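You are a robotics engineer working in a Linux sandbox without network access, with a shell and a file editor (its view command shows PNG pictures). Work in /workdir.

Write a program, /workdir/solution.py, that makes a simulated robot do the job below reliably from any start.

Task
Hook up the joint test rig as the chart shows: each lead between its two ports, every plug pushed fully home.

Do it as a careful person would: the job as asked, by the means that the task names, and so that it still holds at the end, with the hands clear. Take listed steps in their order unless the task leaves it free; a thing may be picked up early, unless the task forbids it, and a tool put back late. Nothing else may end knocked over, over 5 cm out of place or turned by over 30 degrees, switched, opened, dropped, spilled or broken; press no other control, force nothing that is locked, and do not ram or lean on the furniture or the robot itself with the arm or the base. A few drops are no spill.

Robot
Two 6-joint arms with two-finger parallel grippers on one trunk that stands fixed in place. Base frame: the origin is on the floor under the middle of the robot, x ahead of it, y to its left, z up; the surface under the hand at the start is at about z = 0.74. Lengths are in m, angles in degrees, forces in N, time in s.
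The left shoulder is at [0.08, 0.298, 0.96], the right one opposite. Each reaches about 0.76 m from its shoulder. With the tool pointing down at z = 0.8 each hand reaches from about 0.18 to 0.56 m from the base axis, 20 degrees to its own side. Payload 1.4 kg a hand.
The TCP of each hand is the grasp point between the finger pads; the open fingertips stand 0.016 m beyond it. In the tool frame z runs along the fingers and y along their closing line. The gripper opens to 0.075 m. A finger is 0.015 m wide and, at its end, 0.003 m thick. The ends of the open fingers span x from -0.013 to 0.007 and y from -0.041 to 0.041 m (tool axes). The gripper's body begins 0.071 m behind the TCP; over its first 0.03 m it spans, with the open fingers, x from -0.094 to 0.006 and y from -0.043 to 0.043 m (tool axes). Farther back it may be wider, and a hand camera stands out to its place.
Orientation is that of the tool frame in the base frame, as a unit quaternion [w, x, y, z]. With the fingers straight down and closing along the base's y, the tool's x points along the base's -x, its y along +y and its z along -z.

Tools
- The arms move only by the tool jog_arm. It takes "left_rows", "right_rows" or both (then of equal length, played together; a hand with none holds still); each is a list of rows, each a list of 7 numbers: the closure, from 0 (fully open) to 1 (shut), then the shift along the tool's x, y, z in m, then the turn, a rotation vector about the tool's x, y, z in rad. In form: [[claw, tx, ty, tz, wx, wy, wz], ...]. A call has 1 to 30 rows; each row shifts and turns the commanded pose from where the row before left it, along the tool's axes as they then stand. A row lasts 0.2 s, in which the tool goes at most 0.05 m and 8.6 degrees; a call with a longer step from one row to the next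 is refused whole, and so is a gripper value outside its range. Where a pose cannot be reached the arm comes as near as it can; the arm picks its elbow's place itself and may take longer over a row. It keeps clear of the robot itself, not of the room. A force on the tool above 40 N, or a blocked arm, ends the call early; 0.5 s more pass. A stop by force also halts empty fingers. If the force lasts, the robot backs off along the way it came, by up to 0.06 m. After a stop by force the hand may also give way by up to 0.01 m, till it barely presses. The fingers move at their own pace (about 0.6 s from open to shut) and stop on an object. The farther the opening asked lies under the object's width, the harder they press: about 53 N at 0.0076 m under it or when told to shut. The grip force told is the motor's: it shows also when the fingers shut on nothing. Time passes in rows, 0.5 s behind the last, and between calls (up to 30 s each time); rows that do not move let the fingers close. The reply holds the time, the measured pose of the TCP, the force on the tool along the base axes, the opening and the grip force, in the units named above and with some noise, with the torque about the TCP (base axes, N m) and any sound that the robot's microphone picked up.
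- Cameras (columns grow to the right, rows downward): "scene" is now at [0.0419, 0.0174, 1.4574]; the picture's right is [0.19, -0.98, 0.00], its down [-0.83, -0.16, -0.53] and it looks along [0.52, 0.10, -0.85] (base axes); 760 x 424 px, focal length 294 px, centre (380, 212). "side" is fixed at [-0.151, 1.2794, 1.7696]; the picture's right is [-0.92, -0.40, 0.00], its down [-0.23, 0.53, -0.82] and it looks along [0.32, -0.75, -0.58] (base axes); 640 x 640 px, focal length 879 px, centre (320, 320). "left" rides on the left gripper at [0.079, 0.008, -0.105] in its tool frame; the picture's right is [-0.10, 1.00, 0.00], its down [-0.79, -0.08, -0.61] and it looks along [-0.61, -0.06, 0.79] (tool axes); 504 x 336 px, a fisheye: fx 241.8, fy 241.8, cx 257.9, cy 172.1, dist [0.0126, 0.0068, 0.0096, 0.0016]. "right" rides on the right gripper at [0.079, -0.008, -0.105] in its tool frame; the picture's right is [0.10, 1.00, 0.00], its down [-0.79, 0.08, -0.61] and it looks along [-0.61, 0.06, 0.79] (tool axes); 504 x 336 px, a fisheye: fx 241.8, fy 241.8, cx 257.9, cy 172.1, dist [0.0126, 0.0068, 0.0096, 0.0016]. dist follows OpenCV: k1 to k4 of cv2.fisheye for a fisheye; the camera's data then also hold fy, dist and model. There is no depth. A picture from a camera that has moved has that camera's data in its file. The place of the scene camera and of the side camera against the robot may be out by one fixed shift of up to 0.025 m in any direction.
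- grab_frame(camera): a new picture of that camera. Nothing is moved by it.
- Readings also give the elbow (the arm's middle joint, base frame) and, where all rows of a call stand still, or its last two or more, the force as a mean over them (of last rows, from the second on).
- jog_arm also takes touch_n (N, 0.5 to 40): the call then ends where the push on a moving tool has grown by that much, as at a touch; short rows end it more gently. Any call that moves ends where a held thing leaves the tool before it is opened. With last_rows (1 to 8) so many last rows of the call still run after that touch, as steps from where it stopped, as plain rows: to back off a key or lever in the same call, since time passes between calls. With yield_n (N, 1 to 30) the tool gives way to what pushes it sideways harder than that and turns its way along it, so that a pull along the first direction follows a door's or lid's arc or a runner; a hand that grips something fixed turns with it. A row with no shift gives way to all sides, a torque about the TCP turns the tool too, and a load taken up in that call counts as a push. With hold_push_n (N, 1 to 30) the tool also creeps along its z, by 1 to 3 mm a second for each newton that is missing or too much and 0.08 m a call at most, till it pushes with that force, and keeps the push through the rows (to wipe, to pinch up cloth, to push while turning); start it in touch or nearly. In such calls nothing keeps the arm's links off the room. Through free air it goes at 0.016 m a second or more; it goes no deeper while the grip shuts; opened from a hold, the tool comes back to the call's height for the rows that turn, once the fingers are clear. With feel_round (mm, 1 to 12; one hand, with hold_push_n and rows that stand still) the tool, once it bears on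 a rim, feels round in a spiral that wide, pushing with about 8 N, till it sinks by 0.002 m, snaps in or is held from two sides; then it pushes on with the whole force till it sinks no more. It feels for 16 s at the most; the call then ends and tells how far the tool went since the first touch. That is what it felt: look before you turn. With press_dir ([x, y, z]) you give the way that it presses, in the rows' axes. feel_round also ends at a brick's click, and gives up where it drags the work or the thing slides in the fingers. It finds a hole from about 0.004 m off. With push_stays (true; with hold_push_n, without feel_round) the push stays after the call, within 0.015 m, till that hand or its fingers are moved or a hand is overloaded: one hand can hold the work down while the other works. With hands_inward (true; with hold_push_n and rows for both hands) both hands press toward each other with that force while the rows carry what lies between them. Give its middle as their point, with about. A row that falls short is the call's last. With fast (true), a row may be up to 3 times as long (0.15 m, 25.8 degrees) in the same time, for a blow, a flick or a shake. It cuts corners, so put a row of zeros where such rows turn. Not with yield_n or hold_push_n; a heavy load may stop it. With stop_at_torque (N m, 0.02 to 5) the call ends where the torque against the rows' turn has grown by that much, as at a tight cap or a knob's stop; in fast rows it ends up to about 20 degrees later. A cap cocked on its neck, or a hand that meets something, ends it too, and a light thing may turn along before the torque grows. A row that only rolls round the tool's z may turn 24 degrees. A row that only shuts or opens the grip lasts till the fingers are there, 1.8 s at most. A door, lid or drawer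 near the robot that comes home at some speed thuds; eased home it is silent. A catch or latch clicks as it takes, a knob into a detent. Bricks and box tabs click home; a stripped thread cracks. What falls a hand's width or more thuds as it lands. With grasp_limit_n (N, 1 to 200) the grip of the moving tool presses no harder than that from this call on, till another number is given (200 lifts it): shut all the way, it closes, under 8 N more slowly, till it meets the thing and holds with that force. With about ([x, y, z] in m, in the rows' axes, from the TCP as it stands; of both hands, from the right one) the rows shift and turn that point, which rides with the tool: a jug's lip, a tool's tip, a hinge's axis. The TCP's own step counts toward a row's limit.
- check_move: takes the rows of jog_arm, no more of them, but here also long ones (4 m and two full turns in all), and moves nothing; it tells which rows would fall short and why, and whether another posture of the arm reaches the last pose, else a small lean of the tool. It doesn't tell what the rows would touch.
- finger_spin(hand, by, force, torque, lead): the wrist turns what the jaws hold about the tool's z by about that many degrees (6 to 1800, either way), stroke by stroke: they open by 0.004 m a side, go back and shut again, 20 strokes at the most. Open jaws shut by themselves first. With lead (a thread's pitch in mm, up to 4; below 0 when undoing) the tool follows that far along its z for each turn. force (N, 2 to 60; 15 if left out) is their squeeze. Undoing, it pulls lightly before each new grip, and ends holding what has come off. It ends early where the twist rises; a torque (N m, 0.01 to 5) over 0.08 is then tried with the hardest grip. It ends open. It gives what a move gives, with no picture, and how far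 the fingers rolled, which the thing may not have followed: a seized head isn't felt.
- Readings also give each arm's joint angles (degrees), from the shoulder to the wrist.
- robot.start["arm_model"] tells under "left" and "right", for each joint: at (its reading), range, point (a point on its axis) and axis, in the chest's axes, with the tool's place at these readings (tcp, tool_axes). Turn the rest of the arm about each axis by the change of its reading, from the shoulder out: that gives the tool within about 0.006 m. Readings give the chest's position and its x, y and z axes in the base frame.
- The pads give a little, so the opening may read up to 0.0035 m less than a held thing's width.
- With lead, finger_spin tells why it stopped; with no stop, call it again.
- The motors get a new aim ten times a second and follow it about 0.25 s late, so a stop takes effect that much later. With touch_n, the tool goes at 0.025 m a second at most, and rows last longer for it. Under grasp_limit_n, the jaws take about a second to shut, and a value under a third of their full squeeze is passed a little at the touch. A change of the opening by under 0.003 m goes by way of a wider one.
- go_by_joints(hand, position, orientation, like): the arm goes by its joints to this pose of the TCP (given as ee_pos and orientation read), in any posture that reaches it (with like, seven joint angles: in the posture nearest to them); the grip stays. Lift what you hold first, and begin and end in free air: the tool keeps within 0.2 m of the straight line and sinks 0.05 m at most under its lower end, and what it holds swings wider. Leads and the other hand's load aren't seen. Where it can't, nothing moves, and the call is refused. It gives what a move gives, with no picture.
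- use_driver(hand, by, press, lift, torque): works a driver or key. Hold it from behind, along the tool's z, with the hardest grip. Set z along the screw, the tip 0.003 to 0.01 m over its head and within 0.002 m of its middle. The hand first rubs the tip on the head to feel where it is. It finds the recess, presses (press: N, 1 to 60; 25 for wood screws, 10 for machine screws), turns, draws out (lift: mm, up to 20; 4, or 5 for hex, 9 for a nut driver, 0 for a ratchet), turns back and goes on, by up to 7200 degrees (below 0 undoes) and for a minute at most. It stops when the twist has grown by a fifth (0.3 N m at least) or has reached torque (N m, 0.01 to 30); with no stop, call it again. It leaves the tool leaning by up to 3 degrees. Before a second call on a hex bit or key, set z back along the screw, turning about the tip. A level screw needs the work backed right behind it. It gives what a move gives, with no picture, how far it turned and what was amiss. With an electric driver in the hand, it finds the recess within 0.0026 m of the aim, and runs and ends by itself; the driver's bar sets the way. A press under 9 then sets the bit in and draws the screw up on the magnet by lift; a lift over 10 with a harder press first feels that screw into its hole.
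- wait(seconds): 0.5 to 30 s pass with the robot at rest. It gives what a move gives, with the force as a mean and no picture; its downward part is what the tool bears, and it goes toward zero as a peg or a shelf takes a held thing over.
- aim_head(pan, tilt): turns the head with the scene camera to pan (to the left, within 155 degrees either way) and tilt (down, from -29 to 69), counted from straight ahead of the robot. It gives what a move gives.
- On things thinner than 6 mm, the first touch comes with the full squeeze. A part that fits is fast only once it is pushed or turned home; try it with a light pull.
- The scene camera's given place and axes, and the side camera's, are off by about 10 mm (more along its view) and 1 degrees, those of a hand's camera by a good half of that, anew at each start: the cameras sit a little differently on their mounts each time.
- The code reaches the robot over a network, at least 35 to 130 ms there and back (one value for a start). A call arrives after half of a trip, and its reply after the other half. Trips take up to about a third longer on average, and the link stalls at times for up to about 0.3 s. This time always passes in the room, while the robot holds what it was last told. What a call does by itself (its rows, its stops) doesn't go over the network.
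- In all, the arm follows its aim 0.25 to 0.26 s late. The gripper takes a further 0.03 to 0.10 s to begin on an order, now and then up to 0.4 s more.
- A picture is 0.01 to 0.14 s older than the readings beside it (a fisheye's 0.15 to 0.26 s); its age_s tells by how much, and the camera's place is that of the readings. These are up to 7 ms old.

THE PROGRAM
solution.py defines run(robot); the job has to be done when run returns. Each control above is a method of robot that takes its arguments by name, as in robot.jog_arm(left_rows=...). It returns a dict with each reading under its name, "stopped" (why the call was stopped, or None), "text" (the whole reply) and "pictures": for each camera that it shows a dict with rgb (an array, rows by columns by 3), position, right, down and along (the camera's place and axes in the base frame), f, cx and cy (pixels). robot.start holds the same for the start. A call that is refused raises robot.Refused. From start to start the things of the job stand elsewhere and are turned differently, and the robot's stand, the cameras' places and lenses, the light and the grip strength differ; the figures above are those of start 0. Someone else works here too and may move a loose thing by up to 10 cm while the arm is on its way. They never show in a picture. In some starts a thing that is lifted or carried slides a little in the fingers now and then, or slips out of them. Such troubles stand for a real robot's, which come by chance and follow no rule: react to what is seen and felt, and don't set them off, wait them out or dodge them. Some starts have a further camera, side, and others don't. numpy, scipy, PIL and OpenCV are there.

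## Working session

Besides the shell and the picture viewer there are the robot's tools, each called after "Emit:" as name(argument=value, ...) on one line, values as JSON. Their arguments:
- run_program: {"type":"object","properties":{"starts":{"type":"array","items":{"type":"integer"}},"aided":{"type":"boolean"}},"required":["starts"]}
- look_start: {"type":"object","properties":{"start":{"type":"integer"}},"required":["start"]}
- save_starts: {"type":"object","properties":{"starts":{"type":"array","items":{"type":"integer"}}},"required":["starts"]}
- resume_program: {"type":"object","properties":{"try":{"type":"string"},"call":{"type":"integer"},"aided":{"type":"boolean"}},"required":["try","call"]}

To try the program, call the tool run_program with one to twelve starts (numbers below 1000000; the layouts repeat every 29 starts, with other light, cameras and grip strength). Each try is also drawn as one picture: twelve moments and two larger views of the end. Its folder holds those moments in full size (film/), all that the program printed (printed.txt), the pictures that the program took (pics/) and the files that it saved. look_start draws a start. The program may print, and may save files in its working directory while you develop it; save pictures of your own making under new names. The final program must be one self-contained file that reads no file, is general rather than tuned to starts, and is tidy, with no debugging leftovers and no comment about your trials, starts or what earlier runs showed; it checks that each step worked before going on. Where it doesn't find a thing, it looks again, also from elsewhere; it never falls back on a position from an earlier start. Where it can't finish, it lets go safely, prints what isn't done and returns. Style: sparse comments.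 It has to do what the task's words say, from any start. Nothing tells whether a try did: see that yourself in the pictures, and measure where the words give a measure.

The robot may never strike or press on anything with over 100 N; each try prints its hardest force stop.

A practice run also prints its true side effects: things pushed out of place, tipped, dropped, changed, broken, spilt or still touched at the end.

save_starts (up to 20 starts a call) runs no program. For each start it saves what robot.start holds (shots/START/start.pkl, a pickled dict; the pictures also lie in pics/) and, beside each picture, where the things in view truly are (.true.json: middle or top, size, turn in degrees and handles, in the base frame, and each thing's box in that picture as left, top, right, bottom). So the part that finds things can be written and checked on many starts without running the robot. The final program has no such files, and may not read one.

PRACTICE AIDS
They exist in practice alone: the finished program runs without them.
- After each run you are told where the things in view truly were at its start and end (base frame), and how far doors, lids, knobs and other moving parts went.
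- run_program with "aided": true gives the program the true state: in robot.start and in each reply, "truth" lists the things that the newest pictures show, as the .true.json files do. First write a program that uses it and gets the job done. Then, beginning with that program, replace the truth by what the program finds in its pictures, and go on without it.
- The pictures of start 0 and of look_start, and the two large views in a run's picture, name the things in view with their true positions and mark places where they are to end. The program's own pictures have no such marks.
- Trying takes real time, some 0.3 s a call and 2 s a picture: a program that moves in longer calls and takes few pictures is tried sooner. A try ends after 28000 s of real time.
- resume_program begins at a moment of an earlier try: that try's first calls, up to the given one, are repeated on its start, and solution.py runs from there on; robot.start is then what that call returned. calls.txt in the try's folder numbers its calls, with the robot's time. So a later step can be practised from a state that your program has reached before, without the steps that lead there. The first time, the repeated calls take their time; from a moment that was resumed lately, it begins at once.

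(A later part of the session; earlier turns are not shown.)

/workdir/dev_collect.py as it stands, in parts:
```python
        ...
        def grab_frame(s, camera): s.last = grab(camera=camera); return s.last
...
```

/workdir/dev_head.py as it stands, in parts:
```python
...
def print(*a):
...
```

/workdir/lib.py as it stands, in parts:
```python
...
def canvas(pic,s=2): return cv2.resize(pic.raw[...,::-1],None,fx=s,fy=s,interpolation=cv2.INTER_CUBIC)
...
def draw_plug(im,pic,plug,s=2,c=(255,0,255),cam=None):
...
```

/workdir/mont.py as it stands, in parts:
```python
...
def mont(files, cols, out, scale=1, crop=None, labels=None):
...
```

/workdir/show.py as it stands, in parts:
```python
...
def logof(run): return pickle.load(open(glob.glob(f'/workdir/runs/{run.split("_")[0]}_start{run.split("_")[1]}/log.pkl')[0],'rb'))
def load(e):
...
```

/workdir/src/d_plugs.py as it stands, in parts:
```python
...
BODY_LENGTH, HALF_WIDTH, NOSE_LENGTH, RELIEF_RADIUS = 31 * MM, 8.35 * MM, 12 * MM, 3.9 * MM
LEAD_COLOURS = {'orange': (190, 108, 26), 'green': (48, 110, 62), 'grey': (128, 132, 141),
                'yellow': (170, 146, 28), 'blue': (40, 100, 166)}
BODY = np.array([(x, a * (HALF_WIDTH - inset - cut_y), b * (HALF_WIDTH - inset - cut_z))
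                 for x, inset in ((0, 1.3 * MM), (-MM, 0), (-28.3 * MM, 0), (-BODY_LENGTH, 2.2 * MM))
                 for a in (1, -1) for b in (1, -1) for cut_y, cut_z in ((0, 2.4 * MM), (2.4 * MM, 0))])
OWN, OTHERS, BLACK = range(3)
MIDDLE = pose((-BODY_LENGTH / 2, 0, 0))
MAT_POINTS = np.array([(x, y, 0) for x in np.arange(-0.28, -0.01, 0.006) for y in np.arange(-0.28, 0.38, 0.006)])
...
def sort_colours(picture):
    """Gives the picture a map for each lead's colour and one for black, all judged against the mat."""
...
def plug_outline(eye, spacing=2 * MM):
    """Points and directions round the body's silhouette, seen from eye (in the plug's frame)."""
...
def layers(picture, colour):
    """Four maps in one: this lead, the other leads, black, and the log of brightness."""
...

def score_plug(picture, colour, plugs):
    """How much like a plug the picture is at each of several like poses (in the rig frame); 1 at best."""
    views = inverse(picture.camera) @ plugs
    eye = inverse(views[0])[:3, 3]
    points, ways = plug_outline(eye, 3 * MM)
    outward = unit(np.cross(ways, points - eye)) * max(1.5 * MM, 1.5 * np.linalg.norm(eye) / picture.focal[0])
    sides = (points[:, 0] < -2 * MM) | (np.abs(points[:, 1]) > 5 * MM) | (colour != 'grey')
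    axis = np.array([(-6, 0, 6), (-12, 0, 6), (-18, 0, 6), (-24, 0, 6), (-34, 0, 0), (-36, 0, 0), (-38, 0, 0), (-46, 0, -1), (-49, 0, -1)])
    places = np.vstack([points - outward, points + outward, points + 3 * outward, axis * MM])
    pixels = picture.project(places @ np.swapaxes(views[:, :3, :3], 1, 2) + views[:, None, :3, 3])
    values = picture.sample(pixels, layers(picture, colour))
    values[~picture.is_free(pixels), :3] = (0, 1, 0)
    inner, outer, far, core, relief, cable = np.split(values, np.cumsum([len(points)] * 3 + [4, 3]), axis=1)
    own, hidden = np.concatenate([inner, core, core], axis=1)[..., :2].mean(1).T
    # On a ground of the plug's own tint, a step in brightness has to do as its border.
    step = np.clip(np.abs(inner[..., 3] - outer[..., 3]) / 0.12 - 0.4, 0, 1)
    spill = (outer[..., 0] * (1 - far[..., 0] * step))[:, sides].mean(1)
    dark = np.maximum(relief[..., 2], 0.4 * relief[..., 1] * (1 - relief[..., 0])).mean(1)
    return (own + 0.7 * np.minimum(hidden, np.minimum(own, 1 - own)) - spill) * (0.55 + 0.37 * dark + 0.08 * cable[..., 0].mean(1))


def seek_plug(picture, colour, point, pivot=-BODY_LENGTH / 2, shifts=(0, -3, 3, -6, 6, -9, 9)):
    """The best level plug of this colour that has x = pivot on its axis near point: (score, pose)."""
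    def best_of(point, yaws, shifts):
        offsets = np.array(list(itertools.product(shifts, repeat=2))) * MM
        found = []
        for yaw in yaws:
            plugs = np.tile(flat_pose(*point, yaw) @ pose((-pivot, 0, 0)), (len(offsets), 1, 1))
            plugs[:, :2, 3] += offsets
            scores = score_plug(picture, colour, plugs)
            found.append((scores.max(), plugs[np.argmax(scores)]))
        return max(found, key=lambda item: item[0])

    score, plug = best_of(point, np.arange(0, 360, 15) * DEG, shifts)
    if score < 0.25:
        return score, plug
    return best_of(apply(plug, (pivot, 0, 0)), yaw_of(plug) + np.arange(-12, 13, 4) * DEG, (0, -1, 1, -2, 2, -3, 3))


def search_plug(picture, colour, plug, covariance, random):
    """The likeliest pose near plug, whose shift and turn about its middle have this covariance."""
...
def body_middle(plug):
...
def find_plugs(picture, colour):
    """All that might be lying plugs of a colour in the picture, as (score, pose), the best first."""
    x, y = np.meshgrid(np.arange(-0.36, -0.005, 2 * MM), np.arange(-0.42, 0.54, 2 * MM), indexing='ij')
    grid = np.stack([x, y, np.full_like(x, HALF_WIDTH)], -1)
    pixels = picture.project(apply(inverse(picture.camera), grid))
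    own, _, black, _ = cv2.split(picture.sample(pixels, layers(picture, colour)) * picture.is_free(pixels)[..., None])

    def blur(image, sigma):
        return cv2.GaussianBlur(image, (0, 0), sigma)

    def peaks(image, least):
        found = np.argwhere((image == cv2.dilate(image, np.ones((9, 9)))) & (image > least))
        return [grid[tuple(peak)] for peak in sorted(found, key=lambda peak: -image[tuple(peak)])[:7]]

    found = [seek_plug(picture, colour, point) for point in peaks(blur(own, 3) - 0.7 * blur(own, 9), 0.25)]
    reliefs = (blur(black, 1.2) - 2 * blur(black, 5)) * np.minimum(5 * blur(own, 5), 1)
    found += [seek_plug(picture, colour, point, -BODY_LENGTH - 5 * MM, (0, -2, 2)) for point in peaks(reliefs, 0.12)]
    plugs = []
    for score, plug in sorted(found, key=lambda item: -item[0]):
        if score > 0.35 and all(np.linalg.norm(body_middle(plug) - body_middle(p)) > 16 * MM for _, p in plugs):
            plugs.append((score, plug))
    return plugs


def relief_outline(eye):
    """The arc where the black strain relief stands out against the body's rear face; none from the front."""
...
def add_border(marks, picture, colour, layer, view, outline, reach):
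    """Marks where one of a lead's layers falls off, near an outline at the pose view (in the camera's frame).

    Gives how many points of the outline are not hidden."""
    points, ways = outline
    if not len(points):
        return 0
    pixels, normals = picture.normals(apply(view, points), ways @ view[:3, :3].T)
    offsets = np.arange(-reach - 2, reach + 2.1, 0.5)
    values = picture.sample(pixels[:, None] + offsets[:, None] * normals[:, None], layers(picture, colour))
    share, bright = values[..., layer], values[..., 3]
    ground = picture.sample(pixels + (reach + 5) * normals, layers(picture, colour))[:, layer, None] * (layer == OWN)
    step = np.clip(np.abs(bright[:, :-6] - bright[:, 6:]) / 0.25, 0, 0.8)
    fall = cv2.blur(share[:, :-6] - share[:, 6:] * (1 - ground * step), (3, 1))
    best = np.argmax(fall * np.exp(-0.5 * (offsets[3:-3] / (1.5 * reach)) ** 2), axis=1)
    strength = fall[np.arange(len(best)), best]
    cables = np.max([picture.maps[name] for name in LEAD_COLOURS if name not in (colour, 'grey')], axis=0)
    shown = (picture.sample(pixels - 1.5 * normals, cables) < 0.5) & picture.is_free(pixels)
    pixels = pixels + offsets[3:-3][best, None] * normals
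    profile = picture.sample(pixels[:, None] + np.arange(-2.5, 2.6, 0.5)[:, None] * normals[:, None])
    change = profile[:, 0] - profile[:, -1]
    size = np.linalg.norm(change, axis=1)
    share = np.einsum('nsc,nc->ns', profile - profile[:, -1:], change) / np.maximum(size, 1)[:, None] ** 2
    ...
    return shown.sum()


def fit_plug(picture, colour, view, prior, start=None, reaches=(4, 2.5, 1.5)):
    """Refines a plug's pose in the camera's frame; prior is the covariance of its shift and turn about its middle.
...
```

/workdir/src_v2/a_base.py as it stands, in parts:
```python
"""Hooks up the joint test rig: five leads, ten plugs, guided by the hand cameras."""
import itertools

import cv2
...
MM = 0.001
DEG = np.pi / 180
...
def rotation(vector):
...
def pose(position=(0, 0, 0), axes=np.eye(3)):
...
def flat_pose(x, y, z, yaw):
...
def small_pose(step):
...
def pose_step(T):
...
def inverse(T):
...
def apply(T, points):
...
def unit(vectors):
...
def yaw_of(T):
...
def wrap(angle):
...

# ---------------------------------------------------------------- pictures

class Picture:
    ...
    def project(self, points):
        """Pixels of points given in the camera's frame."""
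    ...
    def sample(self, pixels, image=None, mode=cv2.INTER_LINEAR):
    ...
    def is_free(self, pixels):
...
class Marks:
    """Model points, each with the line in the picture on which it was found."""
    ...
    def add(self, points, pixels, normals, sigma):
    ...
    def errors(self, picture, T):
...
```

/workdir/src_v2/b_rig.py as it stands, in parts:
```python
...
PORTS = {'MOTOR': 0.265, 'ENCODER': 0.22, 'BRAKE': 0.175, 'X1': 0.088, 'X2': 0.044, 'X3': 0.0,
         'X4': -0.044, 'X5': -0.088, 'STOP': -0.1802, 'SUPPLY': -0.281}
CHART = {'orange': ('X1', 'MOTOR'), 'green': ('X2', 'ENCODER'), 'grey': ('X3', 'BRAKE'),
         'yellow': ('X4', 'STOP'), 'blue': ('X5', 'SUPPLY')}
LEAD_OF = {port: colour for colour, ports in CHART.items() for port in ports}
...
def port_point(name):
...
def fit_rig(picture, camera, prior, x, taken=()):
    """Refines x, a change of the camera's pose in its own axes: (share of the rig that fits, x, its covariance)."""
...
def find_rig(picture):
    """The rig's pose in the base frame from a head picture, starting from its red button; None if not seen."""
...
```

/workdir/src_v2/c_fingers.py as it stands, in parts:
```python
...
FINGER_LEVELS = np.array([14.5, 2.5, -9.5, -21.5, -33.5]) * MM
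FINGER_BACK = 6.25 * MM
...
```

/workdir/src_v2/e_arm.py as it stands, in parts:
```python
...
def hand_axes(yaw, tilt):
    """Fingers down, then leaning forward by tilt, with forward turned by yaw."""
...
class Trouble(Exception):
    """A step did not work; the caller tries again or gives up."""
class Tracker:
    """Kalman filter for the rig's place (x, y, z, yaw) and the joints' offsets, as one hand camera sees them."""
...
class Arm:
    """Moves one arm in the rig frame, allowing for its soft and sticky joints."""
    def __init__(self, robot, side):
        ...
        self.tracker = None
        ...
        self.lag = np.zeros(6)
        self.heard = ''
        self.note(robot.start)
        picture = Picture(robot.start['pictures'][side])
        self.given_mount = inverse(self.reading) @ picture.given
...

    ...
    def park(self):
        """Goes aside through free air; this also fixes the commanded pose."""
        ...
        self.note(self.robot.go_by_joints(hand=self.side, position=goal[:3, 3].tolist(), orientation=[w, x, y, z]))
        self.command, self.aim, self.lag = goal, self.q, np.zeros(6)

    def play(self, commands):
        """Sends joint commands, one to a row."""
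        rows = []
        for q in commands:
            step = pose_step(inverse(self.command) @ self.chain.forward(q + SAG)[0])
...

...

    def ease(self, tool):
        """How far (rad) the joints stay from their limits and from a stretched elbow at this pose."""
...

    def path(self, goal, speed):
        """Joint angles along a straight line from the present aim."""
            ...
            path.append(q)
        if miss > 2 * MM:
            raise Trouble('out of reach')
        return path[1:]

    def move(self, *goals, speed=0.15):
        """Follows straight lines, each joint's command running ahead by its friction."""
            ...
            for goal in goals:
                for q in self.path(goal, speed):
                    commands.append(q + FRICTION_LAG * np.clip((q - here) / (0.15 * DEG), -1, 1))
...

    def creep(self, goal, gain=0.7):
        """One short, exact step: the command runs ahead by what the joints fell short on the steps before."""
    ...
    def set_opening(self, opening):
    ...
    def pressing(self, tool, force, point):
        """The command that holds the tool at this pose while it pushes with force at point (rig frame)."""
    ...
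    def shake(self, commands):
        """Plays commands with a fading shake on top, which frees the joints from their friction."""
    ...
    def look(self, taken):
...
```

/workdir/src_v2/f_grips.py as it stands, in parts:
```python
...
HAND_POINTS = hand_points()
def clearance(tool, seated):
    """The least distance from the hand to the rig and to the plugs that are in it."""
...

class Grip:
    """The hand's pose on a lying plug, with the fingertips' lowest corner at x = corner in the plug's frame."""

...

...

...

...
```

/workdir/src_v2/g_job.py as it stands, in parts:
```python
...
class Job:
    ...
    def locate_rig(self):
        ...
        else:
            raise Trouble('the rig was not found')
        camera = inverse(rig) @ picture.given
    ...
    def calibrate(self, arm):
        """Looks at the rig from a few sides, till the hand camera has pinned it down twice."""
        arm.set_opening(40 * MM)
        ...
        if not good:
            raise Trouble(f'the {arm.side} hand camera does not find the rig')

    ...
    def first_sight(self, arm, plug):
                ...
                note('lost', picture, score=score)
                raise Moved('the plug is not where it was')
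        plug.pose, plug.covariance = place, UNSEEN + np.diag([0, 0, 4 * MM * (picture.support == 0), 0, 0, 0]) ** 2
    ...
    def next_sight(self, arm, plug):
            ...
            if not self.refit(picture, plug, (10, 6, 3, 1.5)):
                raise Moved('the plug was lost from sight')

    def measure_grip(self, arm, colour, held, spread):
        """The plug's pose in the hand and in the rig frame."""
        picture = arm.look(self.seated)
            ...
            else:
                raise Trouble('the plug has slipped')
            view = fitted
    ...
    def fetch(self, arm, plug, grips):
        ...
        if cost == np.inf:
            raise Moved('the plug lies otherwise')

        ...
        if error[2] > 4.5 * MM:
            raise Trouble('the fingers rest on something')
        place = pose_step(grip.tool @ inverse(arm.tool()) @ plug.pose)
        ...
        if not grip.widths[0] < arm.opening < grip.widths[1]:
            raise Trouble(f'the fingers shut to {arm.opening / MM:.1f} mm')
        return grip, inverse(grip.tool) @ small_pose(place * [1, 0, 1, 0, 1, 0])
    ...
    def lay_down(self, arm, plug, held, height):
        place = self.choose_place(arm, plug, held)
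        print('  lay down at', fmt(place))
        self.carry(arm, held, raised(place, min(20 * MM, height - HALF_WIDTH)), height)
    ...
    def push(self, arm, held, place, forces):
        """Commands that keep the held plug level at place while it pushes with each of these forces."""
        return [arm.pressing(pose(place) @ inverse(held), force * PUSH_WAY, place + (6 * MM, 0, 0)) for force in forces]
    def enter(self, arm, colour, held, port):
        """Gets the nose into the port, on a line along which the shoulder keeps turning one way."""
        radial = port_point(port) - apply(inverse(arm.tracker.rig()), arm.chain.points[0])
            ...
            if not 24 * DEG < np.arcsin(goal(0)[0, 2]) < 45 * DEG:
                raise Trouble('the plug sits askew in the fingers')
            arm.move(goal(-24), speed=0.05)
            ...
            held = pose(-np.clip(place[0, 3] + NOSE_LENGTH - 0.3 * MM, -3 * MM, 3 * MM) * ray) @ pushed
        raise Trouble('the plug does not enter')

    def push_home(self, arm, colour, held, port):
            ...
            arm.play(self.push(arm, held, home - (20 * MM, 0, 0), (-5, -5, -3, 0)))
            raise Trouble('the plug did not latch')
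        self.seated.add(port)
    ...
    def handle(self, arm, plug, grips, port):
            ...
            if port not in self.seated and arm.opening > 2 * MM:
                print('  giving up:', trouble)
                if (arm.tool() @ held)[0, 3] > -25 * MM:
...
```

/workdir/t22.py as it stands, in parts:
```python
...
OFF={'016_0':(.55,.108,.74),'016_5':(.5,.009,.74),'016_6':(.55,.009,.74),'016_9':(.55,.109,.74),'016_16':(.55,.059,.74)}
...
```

```bash
cd /workdir && python - <<'E'
p='src/d_plugs.py'; s=open(p).read()
a=s.index('def score_plug'); b=s.index('def seek_plug')
s=s[:a]+'''def score_plug(picture, colour, plugs):
    """How much like a plug the picture is at each of several like poses (in the rig frame); 1 at best."""
    views = inverse(picture.camera) @ plugs
    eye = inverse(views[0])[:3, 3]
    points, ways = plug_outline(eye, 3 * MM)
    outward = unit(np.cross(ways, points - eye)) * max(1.5 * MM, 1.5 * np.linalg.norm(eye) / picture.focal[0])
    groups = [points - outward, points + outward, points + 3 * outward, *PROBES]
    pixels = picture.project(np.vstack(groups) @ np.swapaxes(views[:, :3, :3], 1, 2) + views[:, None, :3, 3])
    values = picture.sample(pixels, layers(picture, colour))
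    values[~picture.is_free(pixels), :3] = (0, 1, 0)
    inner, outer, far, top, relief, beside, cable, ahead = np.split(values, np.cumsum([len(g) for g in groups[:-1]]), axis=1)

    def differs(a, b):
        return np.clip(np.abs(a[..., BRIGHT] - b[..., BRIGHT]) / 0.12 - 0.4, 0, 1)

    own, hidden = np.concatenate([inner, top, top], axis=1)[..., [OWN, OTHERS]].mean(1).T
    body = own + 0.7 * np.minimum(hidden, np.minimum(own, 1 - own))
    # On a ground of the plug's own tint, a step in brightness has to do as its border.
    spill = outer[..., OWN] * (1 - far[..., OWN] * differs(inner, outer))
    dark = np.maximum(relief[..., BLACK].mean(1) - 0.7 * beside[..., BLACK].mean(1),
                      0.4 * (relief[..., OTHERS] * (1 - relief[..., OWN])).mean(1))
    tail = 0.8 * dark + 0.2 * cable[..., OWN].mean(1)
    if colour != 'grey':
        return (body - spill.mean(1)) * (0.55 + 0.45 * tail)
    # The metal nose is grey too, and so are the stripes on the mat.
    stripe = (ahead[..., OWN] * (1 - differs(ahead, top[:, :3]))).mean(1)
    sides = (points[:, 0] < -2 * MM) | (np.abs(points[:, 1]) > 5 * MM)
    return (body - spill[:, sides].mean(1) - 0.3 * stripe) * (0.42 + 0.58 * tail)


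'''+s[b:]
s=s.replace("OWN, OTHERS, BLACK = range(3)\n","""OWN, OTHERS, BLACK, BRIGHT = range(4)
# Points on the body's top, on the strain relief, beside it, on the cable and ahead of the nose.
PROBES = [np.array(group) * MM for group in (
    [(x, 0, 6) for x in (-6, -12, -18, -24)], [(x, 0, 0) for x in (-34, -36, -38)], [(-38, y, 0) for y in (-11, 11)],
    [(x, 0, -1) for x in (-46, -49)], [(x, 0, 0) for x in (18, 22, 26)])]
""")
s=s.replace("values[..., layer], values[..., 3]","values[..., layer], values[..., BRIGHT]")
open(p,'w').write(s)
E
python t22.py
```

```text
103.69009113311768
true [0.5  0.53 0.6  0.78 0.86 0.95] false 538 [0.41 0.51 0.64 0.65]
0 016_5 66 green [-148. -178.    8.]; 0 016_5 78 green [-148. -178.    8.]; 0 016_5 88 green [-148. -178.    8.]; 0.35 016_5 52 green [-148. -178.    8.]; 0.38 016_0 111 blue [-94. -92.   9.]; 0.46 016_9 42 blue [-130.  -31.    8.]; 0.5 016_0 85 blue [-92. 169.  10.]; 0.5 016_0 81 blue [-92. 169.  10.]; 0.51 016_16 89 orange [-252.  354.  238.]; 0.52 016_5 96 green [-148. -185.    8.]; 0.52 016_5 52 green [ -95. -115.    8.]; 0.52 016_5 66 green [ -95. -115.    8.]; 0.52 016_5 78 green [ -95. -115.    8.]; 0.52 016_5 88 green [ -95. -115.    8.]; 0.53 016_9 76 grey [-146.  119.    9.]; 0.53 016_9 28 grey [-146.  119.    9.]; 

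0.65 016_5 52 grey [-239.  351.    8.]; 0.65 016_5 40 grey [-238.  351.    8.]; 0.65 016_16 30 grey [-319.  506.    8.]; 0.65 016_5 30 grey [-231.  351.    8.]; 0.64 016_16 20 grey [-319.  506.    8.]; 0.64 016_5 20 grey [-239.  350.    8.]; 0.64 016_5 0 grey [-230.  351.    8.]; 0.64 016_16 40 grey [-319.  506.    8.]; 0.63 016_16 62 grey [-319.  506.    8.]; 0.63 016_5 0 grey [-194.  352.    8.]; 0.63 016_16 0 grey [-315.  505.    8.]; 0.63 016_5 66 grey [-231.  351.    8.]; 0.62 016_16 50 grey [-319.  506.    8.]; 0.62 016_16 10 grey [-315.  505.    8.]; 0.62 016_5 78 grey [-232.  351.    8.]; 0.62 016_6 30 grey [-219.  350.    8.]; 
```

```bash
cd /workdir && python - <<'E'
p='src/d_plugs.py'; s=open(p).read()
s=s.replace("[(-38, y, 0) for y in (-11, 11)],","[(-38, -11, 0), (-38, 11, 0), (-50, 0, 0)],")
s=s.replace("0.7 * beside[..., BLACK].mean(1)","beside[..., BLACK].mean(1)")
s=s.replace("Points on the body's top, on the strain relief, beside it,","Points on the body's top, on the strain relief, round it,")
s=s.replace("np.arange(-0.36, -0.005, 2 * MM), np.arange(-0.42, 0.54, 2 * MM)","np.arange(-0.32, -0.005, 2 * MM), np.arange(-0.42, 0.48, 2 * MM)")
open(p,'w').write(s)
E
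cat > t23.py <<'E'
from show import *
from t22 import OFF
# oblique views of tilted plugs, and slipped plugs in the hand
rnd=np.random.default_rng(0); ims=[]
def draw(e,pic,view,txt):
    s=3; im=canvas(pic,s); draw_plug(im,pic,pic.camera@view,s); u=(pic.project(apply(view,[-.015,0,0]))*s).astype(int)
    im=np.pad(im,((200,200),(200,200),(0,0)))[u[1]+70:u[1]+330,u[0]+70:u[0]+330][::-1,::-1].copy(); cv2.putText(im,txt,(2,15),0,.45,(255,255,0)); ims.append(im)
for run,k,ks in (('016_5',52,(53,55,67,89)),('016_5',111,(112,114,116,124)),('016_16',90,(91,93)),('016_0',95,(96,)),('016_6',97,(98,))):
    L=logof(run); head=load(L[k]); colour={'016_16':'orange','016_0':'blue'}.get(run,'green'); plug=[p for c,p in L[k]['loose'] if c==colour][0]
    ray=plug[:3,:3].T@unit(head.camera[:3,3]-body_middle(plug)); cov=np.diag([4*MM,4*MM,1*MM,6*DEG,16*DEG,8*DEG])**2; cov[:3,:3]+=np.outer(ray,ray)*.01**2
    for j in ks:
        pic=load(L[j]); t=time.time(); f=search_plug(pic,colour,plug,cov,rnd); sc=score_plug(pic,colour,f[None])[0]; I=inverse(pic.camera)
        v,c,b,r=fit_plug(pic,colour,I@plug,cov,I@f); p=pic.camera@v
        tr=min([np.array(t['centre'])-OFF[run] for t in L[j]['truth'] if t['name']==colour+' plug'],key=lambda t:np.linalg.norm(t-body_middle(p)))
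        print(run,j,round(sc,2),round(b,2),round(r,2),(body_middle(p)/MM).round(),(tr/MM).round(),Rotation.from_matrix(p[:3,:3]).as_euler('xyz',degrees=True).round(),round(time.time()-t,1)); draw(L[j],pic,v,f'{run} {j}')
for run,k,ks in (('016_9',25,(26,)),('016_9',81,(82,)),('016_5',102,(103,))):
    L=logof(run); view=L[k]['view']; colour=L[k]['colour']; cov=np.diag([4*MM,.5*MM,2.5*MM,.5*DEG,10*DEG,.5*DEG])**2
    for j in ks:
        pic=load(L[j]); f=search_plug(pic,colour,pic.camera@view,cov,rnd); I=inverse(pic.camera); v,c,b,r=fit_plug(pic,colour,view,cov,I@f)
        print(run,j,round(b,2),round(r,2),pose_step(inverse(view@MIDDLE)@v@MIDDLE)/[MM,MM,MM,DEG,DEG,DEG]); draw(L[j],pic,v,f'{run} {j}')
mont(ims,5,'v/a.png')
E
python t23.py
```

```text
016_5 53 0.6 0.8 0.89 [ -91. -113.    8.] [ -95. -115.    8.] [ -1.   2. -31.] 0.4
016_5 55 0.63 0.86 1.0 [ -90. -112.    7.] [ -95. -115.    8.] [  1.   1. -30.] 0.4
016_5 67 0.6 0.83 1.0 [ -91. -113.    7.] [ -95. -115.    8.] [  0.   2. -31.] 0.4
016_5 89 0.64 0.86 0.89 [ -90. -113.    7.] [ -95. -115.    8.] [ -1.   1. -31.] 0.3
016_5 112 0.77 0.87 1.0 [-28. -55.  12.] [-29. -55.  10.] [-0.  7. -1.] 0.3
016_5 114 0.79 0.87 1.0 [-23. -57.   9.] [-29. -55.  10.] [1. 7. 0.] 0.4
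016_5 116 0.75 0.82 1.0 [-26. -55.  11.] [-29. -55.  10.] [-0.  9. -1.] 0.3
016_5 124 0.82 0.9 1.0 [-24. -57.   9.] [-29. -55.  10.] [-4.  8. -0.] 0.3
016_16 91 0.53 0.49 0.0 [-135. -132.   30.] [-139. -130.   31.] [ 13.  18. -83.] 0.4
016_16 93 0.55 0.38 0.22 [-135. -129.   28.] [-139. -130.   31.] [ -1.  24. -76.] 0.4
016_0 96 0.75 0.83 1.0 [-88. 164.  10.] [-92. 168.  10.] [ 1.  8. 39.] 0.4
016_6 98 0.69 0.69 0.89 [-119. -102.   10.] [-124. -103.   13.] [  0.  -1. -46.] 0.3
016_9 26 0.47 1.0 [-1.59 -0.06 -2.8   0.06 -9.1  -0.3 ]
016_9 82 0.79 1.0 [-3.56  0.14 -1.14  0.05  6.93  0.11]
016_5 103 0.38 0.56 [-8.12 -0.16  1.39  0.06  1.4  -0.22]
```

View /workdir/v/a.png

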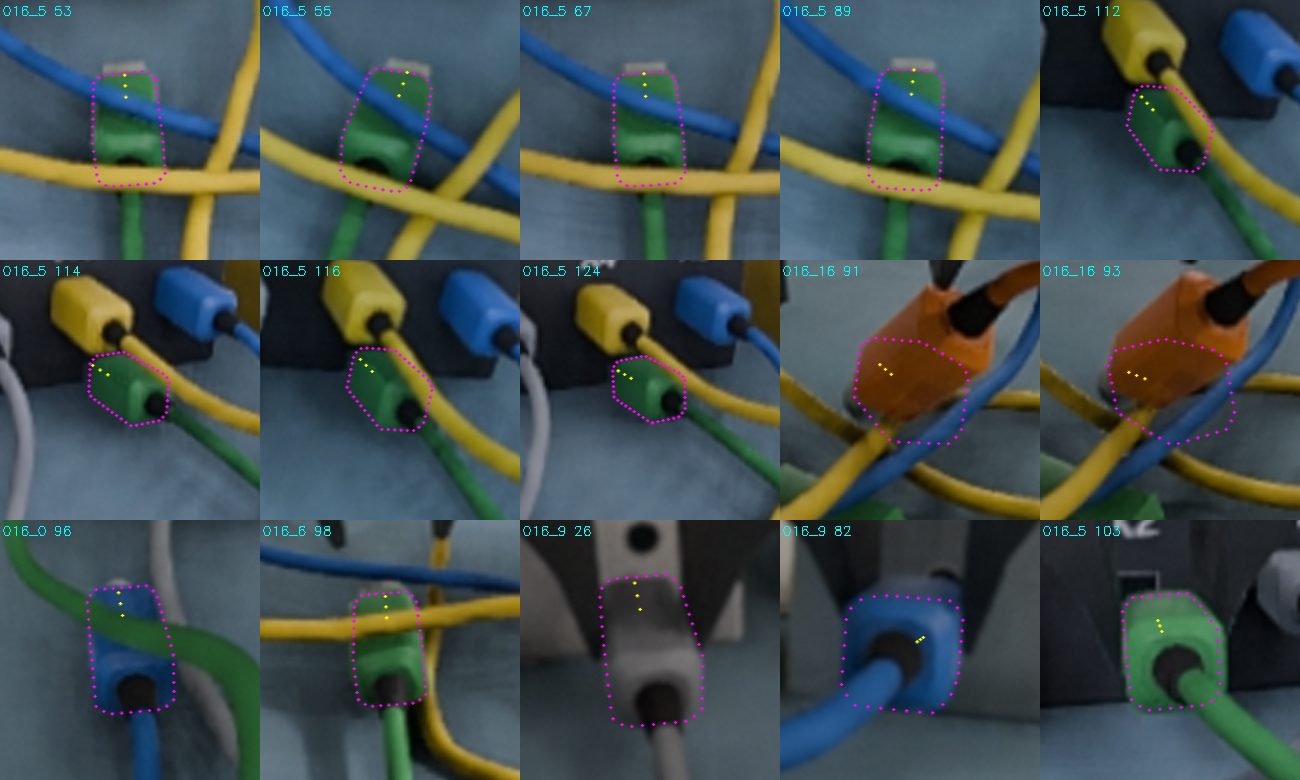

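```bash
cd /workdir && python - <<'E'
p='src/f_grips.py'; s=open(p).read()
a=s.index('class Grip')
s=s[:a]+'''def cables_near(picture, colour, plug):
    """For each lead, how much of it shows at the points of PATCH round this plug."""
    view = inverse(picture.camera) @ plug
    pixels = picture.project(apply(view, PATCH))
    maps = {name: picture.sample(pixels, picture.maps[name]) * picture.is_free(pixels) for name in LEAD_COLOURS}
    for name, part in ((colour, BODY), ('grey', NOSE)):
        mask = np.ones_like(picture.free)
        hull = cv2.convexHull(np.round(picture.project(apply(view, part))).astype(np.int32))
        cv2.fillConvexPoly(mask, hull, 0)
        cv2.polylines(mask, [hull], True, 0, 3)
        maps[name] *= picture.sample(pixels, mask, cv2.INTER_NEAREST)
    maps[colour][:, np.abs(PATCH[0, :, 1]) < HALF_WIDTH] = 0
    return maps


class Grip:
    """A way to hold a plug, with the fingertips' lowest corner at x = corner in the plug's frame."""

    def __init__(self, corner, tilt, flipped=False, tail=False):
        self.axes = hand_axes(np.pi * flipped, tilt)
        self.tip = np.array([corner, 0, (3 if tail else 5.5) * MM - HALF_WIDTH])
        self.tail = tail
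        self.inserts = tilt > 30 * DEG and not flipped and not tail
        self.opening = (17 if tail else 27) * MM
        self.widths = np.array([2.5, 9] if tail else [14.5, 17.5]) * MM
        self.cost = abs(corner + 19 * MM) / (20 * MM) + abs(tilt - 35 * DEG) * 2.5 if self.inserts else 0.5 + flipped + tail
        along = (PATCH[:, 0, 0] - corner) * (-1 if flipped else 1)
        self.rows = (along > -14 * MM * np.tan(tilt) - MM) & (along < 11 * MM + 12 * MM * np.tan(40 * DEG - tilt))
        self.tool = self.on(np.eye(4))

    def on(self, plug):
        """The hand's pose on a plug; it follows the plug's pitch part of the way."""
        heading = flat_pose(*plug[:3, 3], yaw_of(plug))
        pitch = -np.arcsin(plug[2, 0])
        axes = heading[:3, :3] @ rotation([0, self.inserts * np.clip(pitch, -10 * DEG, 20 * DEG), 0]) @ self.axes
        tip = apply(heading, rotation([0, pitch, 0]) @ (self.tip * (1, 0, 0)) + self.tip * (0, 0, 1))
        return pose(tip - axes @ (FINGER_BACK, 0, FINGER_LEVELS[0]), axes)

    def covered(self, cables):
        """How much cable lies where the fingers have to go: on the plug, left of it and right of it."""
        y = PATCH[0, :, 1]
        strips = [np.abs(y) < 5 * MM] + [np.abs(y - sign * (self.opening / 2 + 1.5 * MM)) < 3.1 * MM for sign in (1, -1)]
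        return [np.sort(cables[self.rows][:, strip].mean(1))[-3:].mean() for strip in strips]

    def clutter(self, cables):
        above, left, right = self.covered(cables)
        return 0.6 * (left + right) + 0.8 * above + 5 * min(above, max(left, right)) + 2 * min(left, right)


NOSE = np.array(list(itertools.product((0, NOSE_LENGTH), (-6 * MM, 6 * MM), (-5 * MM, 5 * MM))))
PATCH = np.array([[(x, y, 7) for y in np.arange(-18, 18.1, 1.5)] for x in np.arange(-60, 16, 1.5)]) * MM
GRIPS = ([Grip(x * MM, tilt * DEG) for x, tilt in ((-19, 35), (-15, 35), (-23, 35), (-27, 35), (-19, 44))]
         + [Grip(x * MM, 10 * DEG) for x in (-21, -12, -29)]
         + [Grip(x * MM, tilt * DEG, flipped=True) for x, tilt in ((-10, 10), (-20, 10), (-12, 35))]
         + [Grip(-42.5 * MM, 35 * DEG, tail=True), Grip(-33.5 * MM, 3 * DEG, flipped=True, tail=True)])
'''
open(p,'w').write(s)
E
cat > src/g_plan.py <<'E'


# ---------------------------------------------------------------- the plan
# A lead that is put in comes to lie on whatever is in front of its ports. So the leads go in one by one,
# in the order that covers the fewest loose plugs, and a plug that would be covered is first laid aside.

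PLACES = np.array([(x, y, HALF_WIDTH) for x in (-0.075, -0.1, -0.125, -0.15, -0.18, -0.21, -0.235)
                   for y in np.arange(-0.33, 0.395, 0.01)])
PLUG_AXIS = np.array([(x * MM, 0, 0) for x in (21, 7, -7, -23)])
# A connected cable's course, plain and crossed: distance from the rig, and width as a share of that at the ports.
COURSES = {False: np.array([(0, 0.09, 0.14, 0.18, 0.2, 0.205), (1, 1, 0.8, 0.5, 0.2, 0)]),
           True: np.array([(0, 0.06, 0.09, 0.12, 0.15, 0.175), (1, 1, 0.7, 0, 0.22, 0)])}
DETOUR = 2.0


def ramp(value, start, end):
    return np.clip((value - start) / (end - start), 0, 1)


def lying(middle, yaw):
    return flat_pose(*middle, yaw) @ inverse(MIDDLE)


def link_cost(lead, crossed, colour, middles):
    """The cost of a plug of this colour lying inside the lead's loop, round which its cable would then wrap."""
    first, second = (PORTS[port] for port in CHART[lead])
    inside = np.abs(2 * middles[:, 1] - first - second) < abs(first - second) * np.interp(-middles[:, 0], *COURSES[crossed])
    return inside * (0.7 if second * PORTS[CHART[colour][1]] > 0 else 1.8)


def hazard(lead, crossed, colour, axes):
    """The cost of plugs of this colour lying along these axes while the lead is connected."""
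    first, second = (PORTS[port] for port in CHART[lead])
    depth, width = (np.interp(np.linspace(0, 5, 40), np.arange(6), row) for row in COURSES[crossed])
    points = np.vstack([np.column_stack([-depth, (first + second + sign * width * (first - second)) / 2]) for sign in (1, -1)])
    distance = np.linalg.norm(axes[:, :, None, :2] - points, axis=3).min(1)
    cover = ramp(distance, 0.032, 0.012) * np.interp(points[:, 0], (-0.09, -0.05), (3, 6))
    return cover.max(1) + link_cost(lead, crossed, colour, axes.mean(1))


@functools.cache
def place_hazard(lead, crossed, colour):
    return hazard(lead, crossed, colour, PLACES[:, None] + PLUG_AXIS)


def reach_cost(arm, tool, seated=()):
    room = clearance(tool, seated)
    ease = arm.ease(tool) if room > MM else -1
    return np.inf if ease < 2 * DEG else 1.5 * ramp(ease, 25 * DEG, 0) ** 2 + 2 * ramp(room, 5 * MM, 0)


def grip_cost(arm, plug, grip, cables, seated):
    failed = sum(0.5 + 1.5 * (tried is grip) + 0.5 * (other is arm) for other, tried in plug.failures)
    return grip.cost + failed + grip.clutter(np.max(list(cables.values()), axis=0)) + reach_cost(arm, grip.on(plug.pose), seated)


class Reach:
    """What it costs an arm to get at each port and at each of PLACES."""

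    def __init__(self, arm):
        self.ports = {port: reach_cost(arm, pose(port_point(port)) @ GRIPS[0].tool) for port in PORTS}
        self.places = np.array([reach_cost(arm, lying(place, 0) @ GRIPS[0].tool) for place in PLACES])


class Plan:
    """Chooses the next step from a head picture."""

    def __init__(self, reaches, scene, loose, seated, moves):
        self.reaches, self.scene, self.loose, self.seated, self.moves = reaches, scene, loose, seated, moves
        self.cables = {plug: cables_near(scene, plug.colour, plug.pose) for plug in loose}
        self.taking, self.moving, self.rest = map(functools.cache, (self.taking, self.moving, self.rest))
        self.starts = {}
        for plug in loose:
            for port in self.free_ports(plug.colour):
                cost, crossed = self.start_cost(plug, port)
                if cost < self.starts.get((plug.colour, crossed), [np.inf])[0]:
                    self.starts[plug.colour, crossed] = cost, plug, port

    def free_ports(self, colour):
        return [port for port in CHART[colour] if port not in self.seated]

    def partner(self, plug):
        """The lead's other plug if it is loose, and where that end is."""
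        for other in self.loose:
            if other is not plug and other.colour == plug.colour:
                return other, other.middle
        ends = [port_point(port) - (0.03, 0, 0) for port in CHART[plug.colour] if port in self.seated]
        return None, ends[0] if ends else plug.middle + (0.01, 0, 0)

    def taking(self, arm, plug, inserts):
        return min(grip_cost(arm, plug, grip, self.cables[plug], self.seated) for grip in GRIPS if grip.inserts == inserts)

    def holding(self, arm, plug):
        cost = self.taking(arm, plug, True)
        return cost if cost < 0.5 else min(cost, self.taking(arm, plug, False))

    def seating(self, plug, port):
        """The cost of getting this plug into this port, and the arm that can do it in one go, if any."""
        options = [(self.taking(arm, plug, True) + reach.ports[port], arm) for arm, reach in self.reaches.items()]
        if min(cost for cost, _ in options) > DETOUR:
            options.append((DETOUR + min(self.holding(arm, plug) for arm in self.reaches), None))
        return min(options, key=lambda option: option[0])

    def start_cost(self, plug, port):
        """The cost of finishing a lead by beginning with this plug and port, and whether it then lies crossed."""
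        partner, end = self.partner(plug)
        last = next(other for other in CHART[plug.colour] if other != port)
        crossed = bool((plug.middle[1] - end[1]) * (PORTS[port] - PORTS[last]) < 0)
        cost = self.seating(plug, port)[0] + 0.3 * crossed
        if partner:
            cost += min(self.seating(partner, last)[0], 8) + 15 * max(0, np.hypot(end[0] + 0.03, end[1] - PORTS[port]) - 0.22)
            cost += 1.5 * ((plug.middle[1] - end[1]) * (PORTS[port] - end[1]) < 0)
            cost += ramp(abs(end[1] - PORTS[port]), 0.035, 0.015) * np.interp(end[0], (-0.15, -0.07), (1, 4))
        return cost, crossed

    def moving(self, plug):
        """The cost of laying this plug at each of PLACES, as things lie now."""
        x, y, _ = PLACES.T
        distance = np.linalg.norm(PLACES - plug.middle, axis=1)
        costs = 1 + 0.3 * self.moves[plug.colour] + 3 * distance + ramp(distance, 0.03, 0.015)
        costs += np.interp(x, (-0.235, -0.18, -0.1, -0.075), (0.6, 0.2, 0, 0.15))
        bare = cv2.erode(self.scene.maps['grey'], np.ones((7, 7), np.uint8))
        ground = np.maximum(layers(self.scene, plug.colour)[..., OTHERS], 0.3 * bare)
        patch = np.array(list(itertools.product(range(-30, 25, 4), range(-16, 17, 4), [-5]))) * MM
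        costs += 10 * self.scene.sample(self.scene.project(apply(inverse(self.scene.camera), PLACES[:, None] + patch)), ground).mean(1)
        for port in self.seated:
            costs += ramp(np.abs(y - PORTS[port]), 0.035, 0.015) * np.interp(x, (-0.18, -0.1), (0, 4))
        for lead in CHART:
            if not self.free_ports(lead):
                costs += link_cost(lead, False, plug.colour, PLACES)
        for other in self.loose:
            if other is not plug:
                ahead, aside = x - other.middle[0], np.abs(y - other.middle[1])
                costs += 5 * ramp(aside, 0.05, 0.03) * ramp(np.abs(ahead), 0.075, 0.055)
                costs += 2 * ramp(aside, 0.03, 0.015) * (ahead > 0)
        _, end = self.partner(plug)
        costs += 15 * np.maximum(0, np.linalg.norm(PLACES - end, axis=1) - 0.2)
        costs += 0.8 * ((plug.middle[1] - end[1]) * (y - end[1]) < 0)
        return costs + np.min([reach.places + reach.ports[port] for reach in self.reaches.values()
                               for port in self.free_ports(plug.colour)], axis=0)

    def staying(self, plug, before):
        axis = apply(plug.pose @ MIDDLE, PLUG_AXIS)[None]
        return sum(hazard(*lead, plug.colour, axis)[0] for lead in before)

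    def waiting(self, plug, before):
        """The cost of laying this plug at each of PLACES, to wait there while these leads go in."""
        return self.moving(plug) + sum(place_hazard(*lead, plug.colour) for lead in before)

    def rest(self, before):
        """The cost of the best order of the remaining leads, and that order, as (colour, crossed) each."""
        left = [lead for lead in self.starts if lead[0] not in dict(before)]
        options = []
        for lead in left:
            plugs = [plug for plug in self.loose if plug.colour == lead[0]]
            cost, order = self.rest(before | {lead})
            cost += self.starts[lead][0] + len(before) * (len(self.free_ports(lead[0])) == 1)
            for plug in plugs:
                cost += min(self.staying(plug, before), self.waiting(plug, before).min())
                cost += sum(min(grip.clutter(self.cables[plug][other]) for grip in GRIPS[:4]) for other, _ in order)
                cost += 0.3 * len(before) * abs(plug.middle[1] - np.mean([PORTS[port] for port in CHART[lead[0]]]))
            options.append((cost, [lead] + order))
        return min(options, default=(0, []))

    def shift(self, plug, costs):
        """The step that lays a plug aside, and its cost."""
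        cost, arm = min(((self.holding(arm, plug) + (costs + np.minimum(reach.places, 5)).min(), arm)
                         for arm, reach in self.reaches.items()), key=lambda option: option[0])
        return cost, (arm, plug, None, costs)

    def next_step(self):
        """(arm, plug, port or None, the costs of PLACES for laying it down), or None if nothing can be done."""
        total, order = self.rest(frozenset())
        print('  order', round(float(total), 1), ' '.join(c + '*' * x for c, x in order))
        if not order:
            return None
        shifts = []
        for index, (colour, _) in enumerate(order):
            for plug in self.loose:
                if plug.colour == colour and len(plug.failures) < 3:
                    costs = self.waiting(plug, order[:index])
                    gain = self.staying(plug, order[:1]) - place_hazard(*order[0], colour)[np.argmin(costs)]
                    if costs.min() < self.staying(plug, order[:index]) and gain > 0.5:
                        shifts.append(self.shift(plug, costs))
        cost, step = min(shifts, key=lambda shift: shift[0], default=(np.inf, None))
        if cost < np.inf:
            return step
        _, plug, port = self.starts[order[0]]
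        arm = self.seating(plug, port)[1]
        costs = self.moving(plug) + 4 * np.abs(PLACES[:, 1] - PORTS[port])
        return (arm, plug, port, costs) if arm else self.shift(plug, costs)[1]
E
git rm -q src/g_job.py 2>/dev/null; rm -f src/g_job.py
cat > src/h_job.py <<'E'


# ---------------------------------------------------------------- the job

PUSH_WAY = np.array([1, 0, -0.2])
ENTRY_OFFSETS = np.array([(0, 0, 0), (0, 0, 0), (0, 0, -1.5), (0, 0, 1.5), (0, 1.5, 0), (0, -1.5, 0)]) * MM
REMEMBERED = 0.62


def spread(x, y, z, roll, pitch, yaw):
    """A pose's covariance from its deviations in mm and degrees."""
    return np.diag([x * MM, y * MM, z * MM, roll * DEG, pitch * DEG, yaw * DEG]) ** 2


def raised(T, height):
    return pose((0, 0, height)) @ T


def tilt_of(tool):
    return np.arctan2(-tool[2, 0], -tool[2, 2])


def off_ray(picture, point, other):
    """How far other is from the camera's ray through point."""
    eye = picture.camera[:3, 3]
    return np.linalg.norm(np.cross(unit(point - eye), other - eye))


class Plug:
    """A loose plug, or something that looked like one."""

    def __init__(self, colour, place):
        self.colour, self.pose = colour, place
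        self.covariance = None
        self.anchored = True
        self.score = self.belief = 0
        self.misses, self.failures = 0, []

    @property
    def middle(self):
        return body_middle(self.pose)

    @property
    def trust(self):
        return max(self.score, self.belief) - 0.25 * self.misses


class Job:
    def __init__(self, robot):
        self.robot = robot
        self.arms = [Arm(robot, 'left'), Arm(robot, 'right')]
        self.reaches = {}
        self.seated = set()
        self.plugs = []
        self.moves = dict.fromkeys(CHART, 0)
        self.head = None
        self.random = np.random.default_rng(0)

    # ------------------------------------------------------------ looking

    def locate_rig(self):
        for arm in self.arms:
            arm.park()
        for pan, tilt in ((0, 55), (0, 48), (12, 60), (-12, 52)):
            self.robot.aim_head(pan=pan, tilt=tilt)
            picture = Picture(self.robot.grab_frame(camera='scene')['pictures']['scene'])
            rig = find_rig(picture)
            if rig is not None:
                camera = inverse(rig) @ picture.given
                support, step, _ = fit_rig(picture, camera, spread(8, 8, 8, 1, 1, 1), np.zeros(6))
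                print('head support', support)
                if support > 0.4:
                    break
        else:
            raise Trouble('the rig was not found')
        self.head = camera @ small_pose(step)
        for arm in self.arms:
            arm.tracker = Tracker(arm.chain, rig)
            self.calibrate(arm)
            self.reaches[arm] = Reach(arm)

    def calibrate(self, arm):
        """Looks at the rig from a few sides, till the hand camera has pinned it down twice."""
        arm.set_opening(40 * MM)
        good = 0
        for x, y, z, tilt in ((-0.2, 0.1, 0.13, 15), (-0.12, 0.14, 0.1, 35), (-0.17, 0.04, 0.12, 25), (-0.15, 0.2, 0.15, 10)):
            arm.move(pose((x, y * arm.sign, z), hand_axes(0, tilt * DEG)), speed=0.22)
            good += arm.look(self.seated).support > 0
            if good == 2:
                break
        self.withdraw(arm)
        if not good:
            raise Trouble(f'the {arm.side} hand camera does not find the rig')

    def free_count(self, colour):
        return len(set(CHART[colour]) - self.seated)

    def register(self, picture, colour):
        """Adds the loose plugs of a colour that the picture shows to those that are known."""
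        for score, place in find_plugs(picture, colour):
            middle = body_middle(place)
            if any(off_ray(picture, middle, body_middle(pose(port_point(port)))) < 14 * MM for port in self.seated & set(CHART[colour])):
                continue
            plug = next((p for p in self.plugs if p.colour == colour and off_ray(picture, middle, p.middle) < 10 * MM), None)
            if plug is None:
                plug = Plug(colour, place)
                self.plugs.append(plug)
            elif score > 0.65 and abs(wrap(yaw_of(place) - yaw_of(plug.pose))) > 25 * DEG:
                plug.pose = place
            plug.score = max(plug.score, score)
            if picture.dist is not None and score > 0.5:
                plug.belief = max(plug.belief, score)

    def loose(self, colour):
        plugs = sorted((p for p in self.plugs if p.colour == colour and p.trust > 0.4), key=lambda p: -p.trust)
        return plugs[:self.free_count(colour)]

    def survey(self):
        scene = Picture(self.robot.grab_frame(camera='scene')['pictures']['scene'])
        scene.camera = self.head
        sort_colours(scene)
        self.plugs = [plug for plug in self.plugs if plug.belief or plug.misses]
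        for plug in self.plugs:
            plug.score = 0
        for colour in CHART:
            if self.free_count(colour):
                self.register(scene, colour)
        loose = [plug for colour in CHART for plug in self.loose(colour)]
        for plug in self.plugs:
            plug.belief = REMEMBERED * (plug in loose)
        note('survey', scene, loose=[(p.colour, p.pose) for p in loose], scores=' '.join(f'{p.colour[:3]}{p.score:.2f}' for p in loose if p.score < 0.7))
        return scene, loose

    def overlook(self, arm, point):
        """A picture of this place from as steeply above as the arm can manage."""
        radial = point - arm.shoulder()
        for tilt in range(0, 51, 5):
            axes = hand_axes(0.7 * np.arctan2(radial[1], radial[0]), tilt * DEG)
            eye, ray = axes @ arm.mount[:3, 3], axes @ (-0.3, 0, 1)
            tool = pose(point - ray * (point[2] - eye[2] - 0.11) / ray[2] - eye, axes)
            if clearance(tool, self.seated) > 15 * MM and arm.ease(tool) > 6 * DEG:
                break
        arm.set_opening(50 * MM)
        arm.move(tool, speed=0.2)
        return arm.look(self.seated)

    def search(self):
        """Goes over the table with the hand cameras, for plugs that the head does not see."""
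        for arm, spots in zip(self.arms, (((-0.1, 0.3), (-0.1, 0.15), (-0.1, 0), (-0.24, 0.15)), ((-0.1, -0.27), (-0.1, -0.12), (-0.24, -0.15)))):
            for x, y in spots:
                missing = [colour for colour in CHART if len(self.loose(colour)) < self.free_count(colour)]
                if missing:
                    picture = self.overlook(arm, np.array([x, y, HALF_WIDTH]))
                    note('search', picture)
                    for colour in missing:
                        self.register(picture, colour)
            self.withdraw(arm)

    def inspect(self):
        """Checks the seated plugs from close by; one that is not fully home counts as loose again."""
        for arm, ports in zip(self.arms, ((('MOTOR', 'ENCODER', 'BRAKE'), ('X1', 'X2', 'X3')), (('STOP', 'SUPPLY'), ('X4', 'X5')))):
            for group in ports:
                picture = self.overlook(arm, np.mean([port_point(port) for port in group], axis=0) - (0.05, 0, 0))
                for port in self.seated & set(group) if picture.support else ():
                    plug = Plug(LEAD_OF[port], pose(port_point(port)))
                    plug.covariance = spread(5, 0.7, 0.7, 10, 2, 3)
                    seen = self.refit(picture, plug, wide=True)
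                    print('  inspect', port, seen, round(plug.pose[0, 3] / MM, 1), round(score_plug(picture, plug.colour, plug.pose[None])[0], 2))
                    if seen and plug.pose[0, 3] < -4 * MM:
                        plug.belief = 1
                        self.plugs.append(plug)
                        self.seated.remove(port)
                    elif not seen and score_plug(picture, plug.colour, plug.pose[None])[0] < 0.15:
                        self.seated.remove(port)
            self.withdraw(arm)

    def refit(self, picture, plug, wide=False):
        start = search_plug(picture, plug.colour, plug.pose, plug.covariance, self.random) if wide else plug.pose
        T = inverse(picture.camera)
        view, covariance, body, relief = fit_plug(picture, plug.colour, T @ plug.pose, plug.covariance, T @ start)
        note('sight', picture, plug.colour, view, body=body, relief=relief, plug=picture.camera @ view)
        if body + 0.4 * relief < 0.6:
            return False
        plug.pose, plug.anchored = picture.camera @ view, picture.support > 0
        plug.covariance = covariance + spread(0.6, 0.6, 0.6, 0.7, 0.7, 0.7)
        return True

    def first_sight(self, arm, plug):
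        """Finds the plug anew from above; gives the cables round it."""
        picture = self.overlook(arm, plug.middle)
        score, place = seek_plug(picture, plug.colour, plug.middle)
        if score < 0.45:
            note('lost', picture, score=score)
            plug.misses += 1
            self.register(picture, plug.colour)
            raise Trouble('the plug is not where it was')
        ray = place[:3, :3].T @ unit(picture.camera[:3, 3] - body_middle(place))
        plug.pose, plug.covariance = place, spread(2, 2, 1, 6, 10, 5)
        plug.covariance[:3, :3] += np.outer(ray, ray) * (6 * MM) ** 2
        plug.anchored = picture.support > 0
        self.refit(picture, plug)
        plug.covariance = plug.covariance + spread(1.5, 1.5, 1.5, 2, 3, 1.5)
        return cables_near(picture, plug.colour, plug.pose)

    def next_sight(self, arm, plug, wide=False):
        picture = arm.look(self.seated)
        if not plug.anchored or not picture.support:
            plug.covariance = plug.covariance + spread(2, 2, 2, 0, 0, 1)
        if not plug.anchored:
            plug.pose = picture.camera @ inverse(picture.expected) @ plug.pose
        for growth in (1, 10, None):
            if self.refit(picture, plug, wide or growth != 1):
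                return
            if growth:
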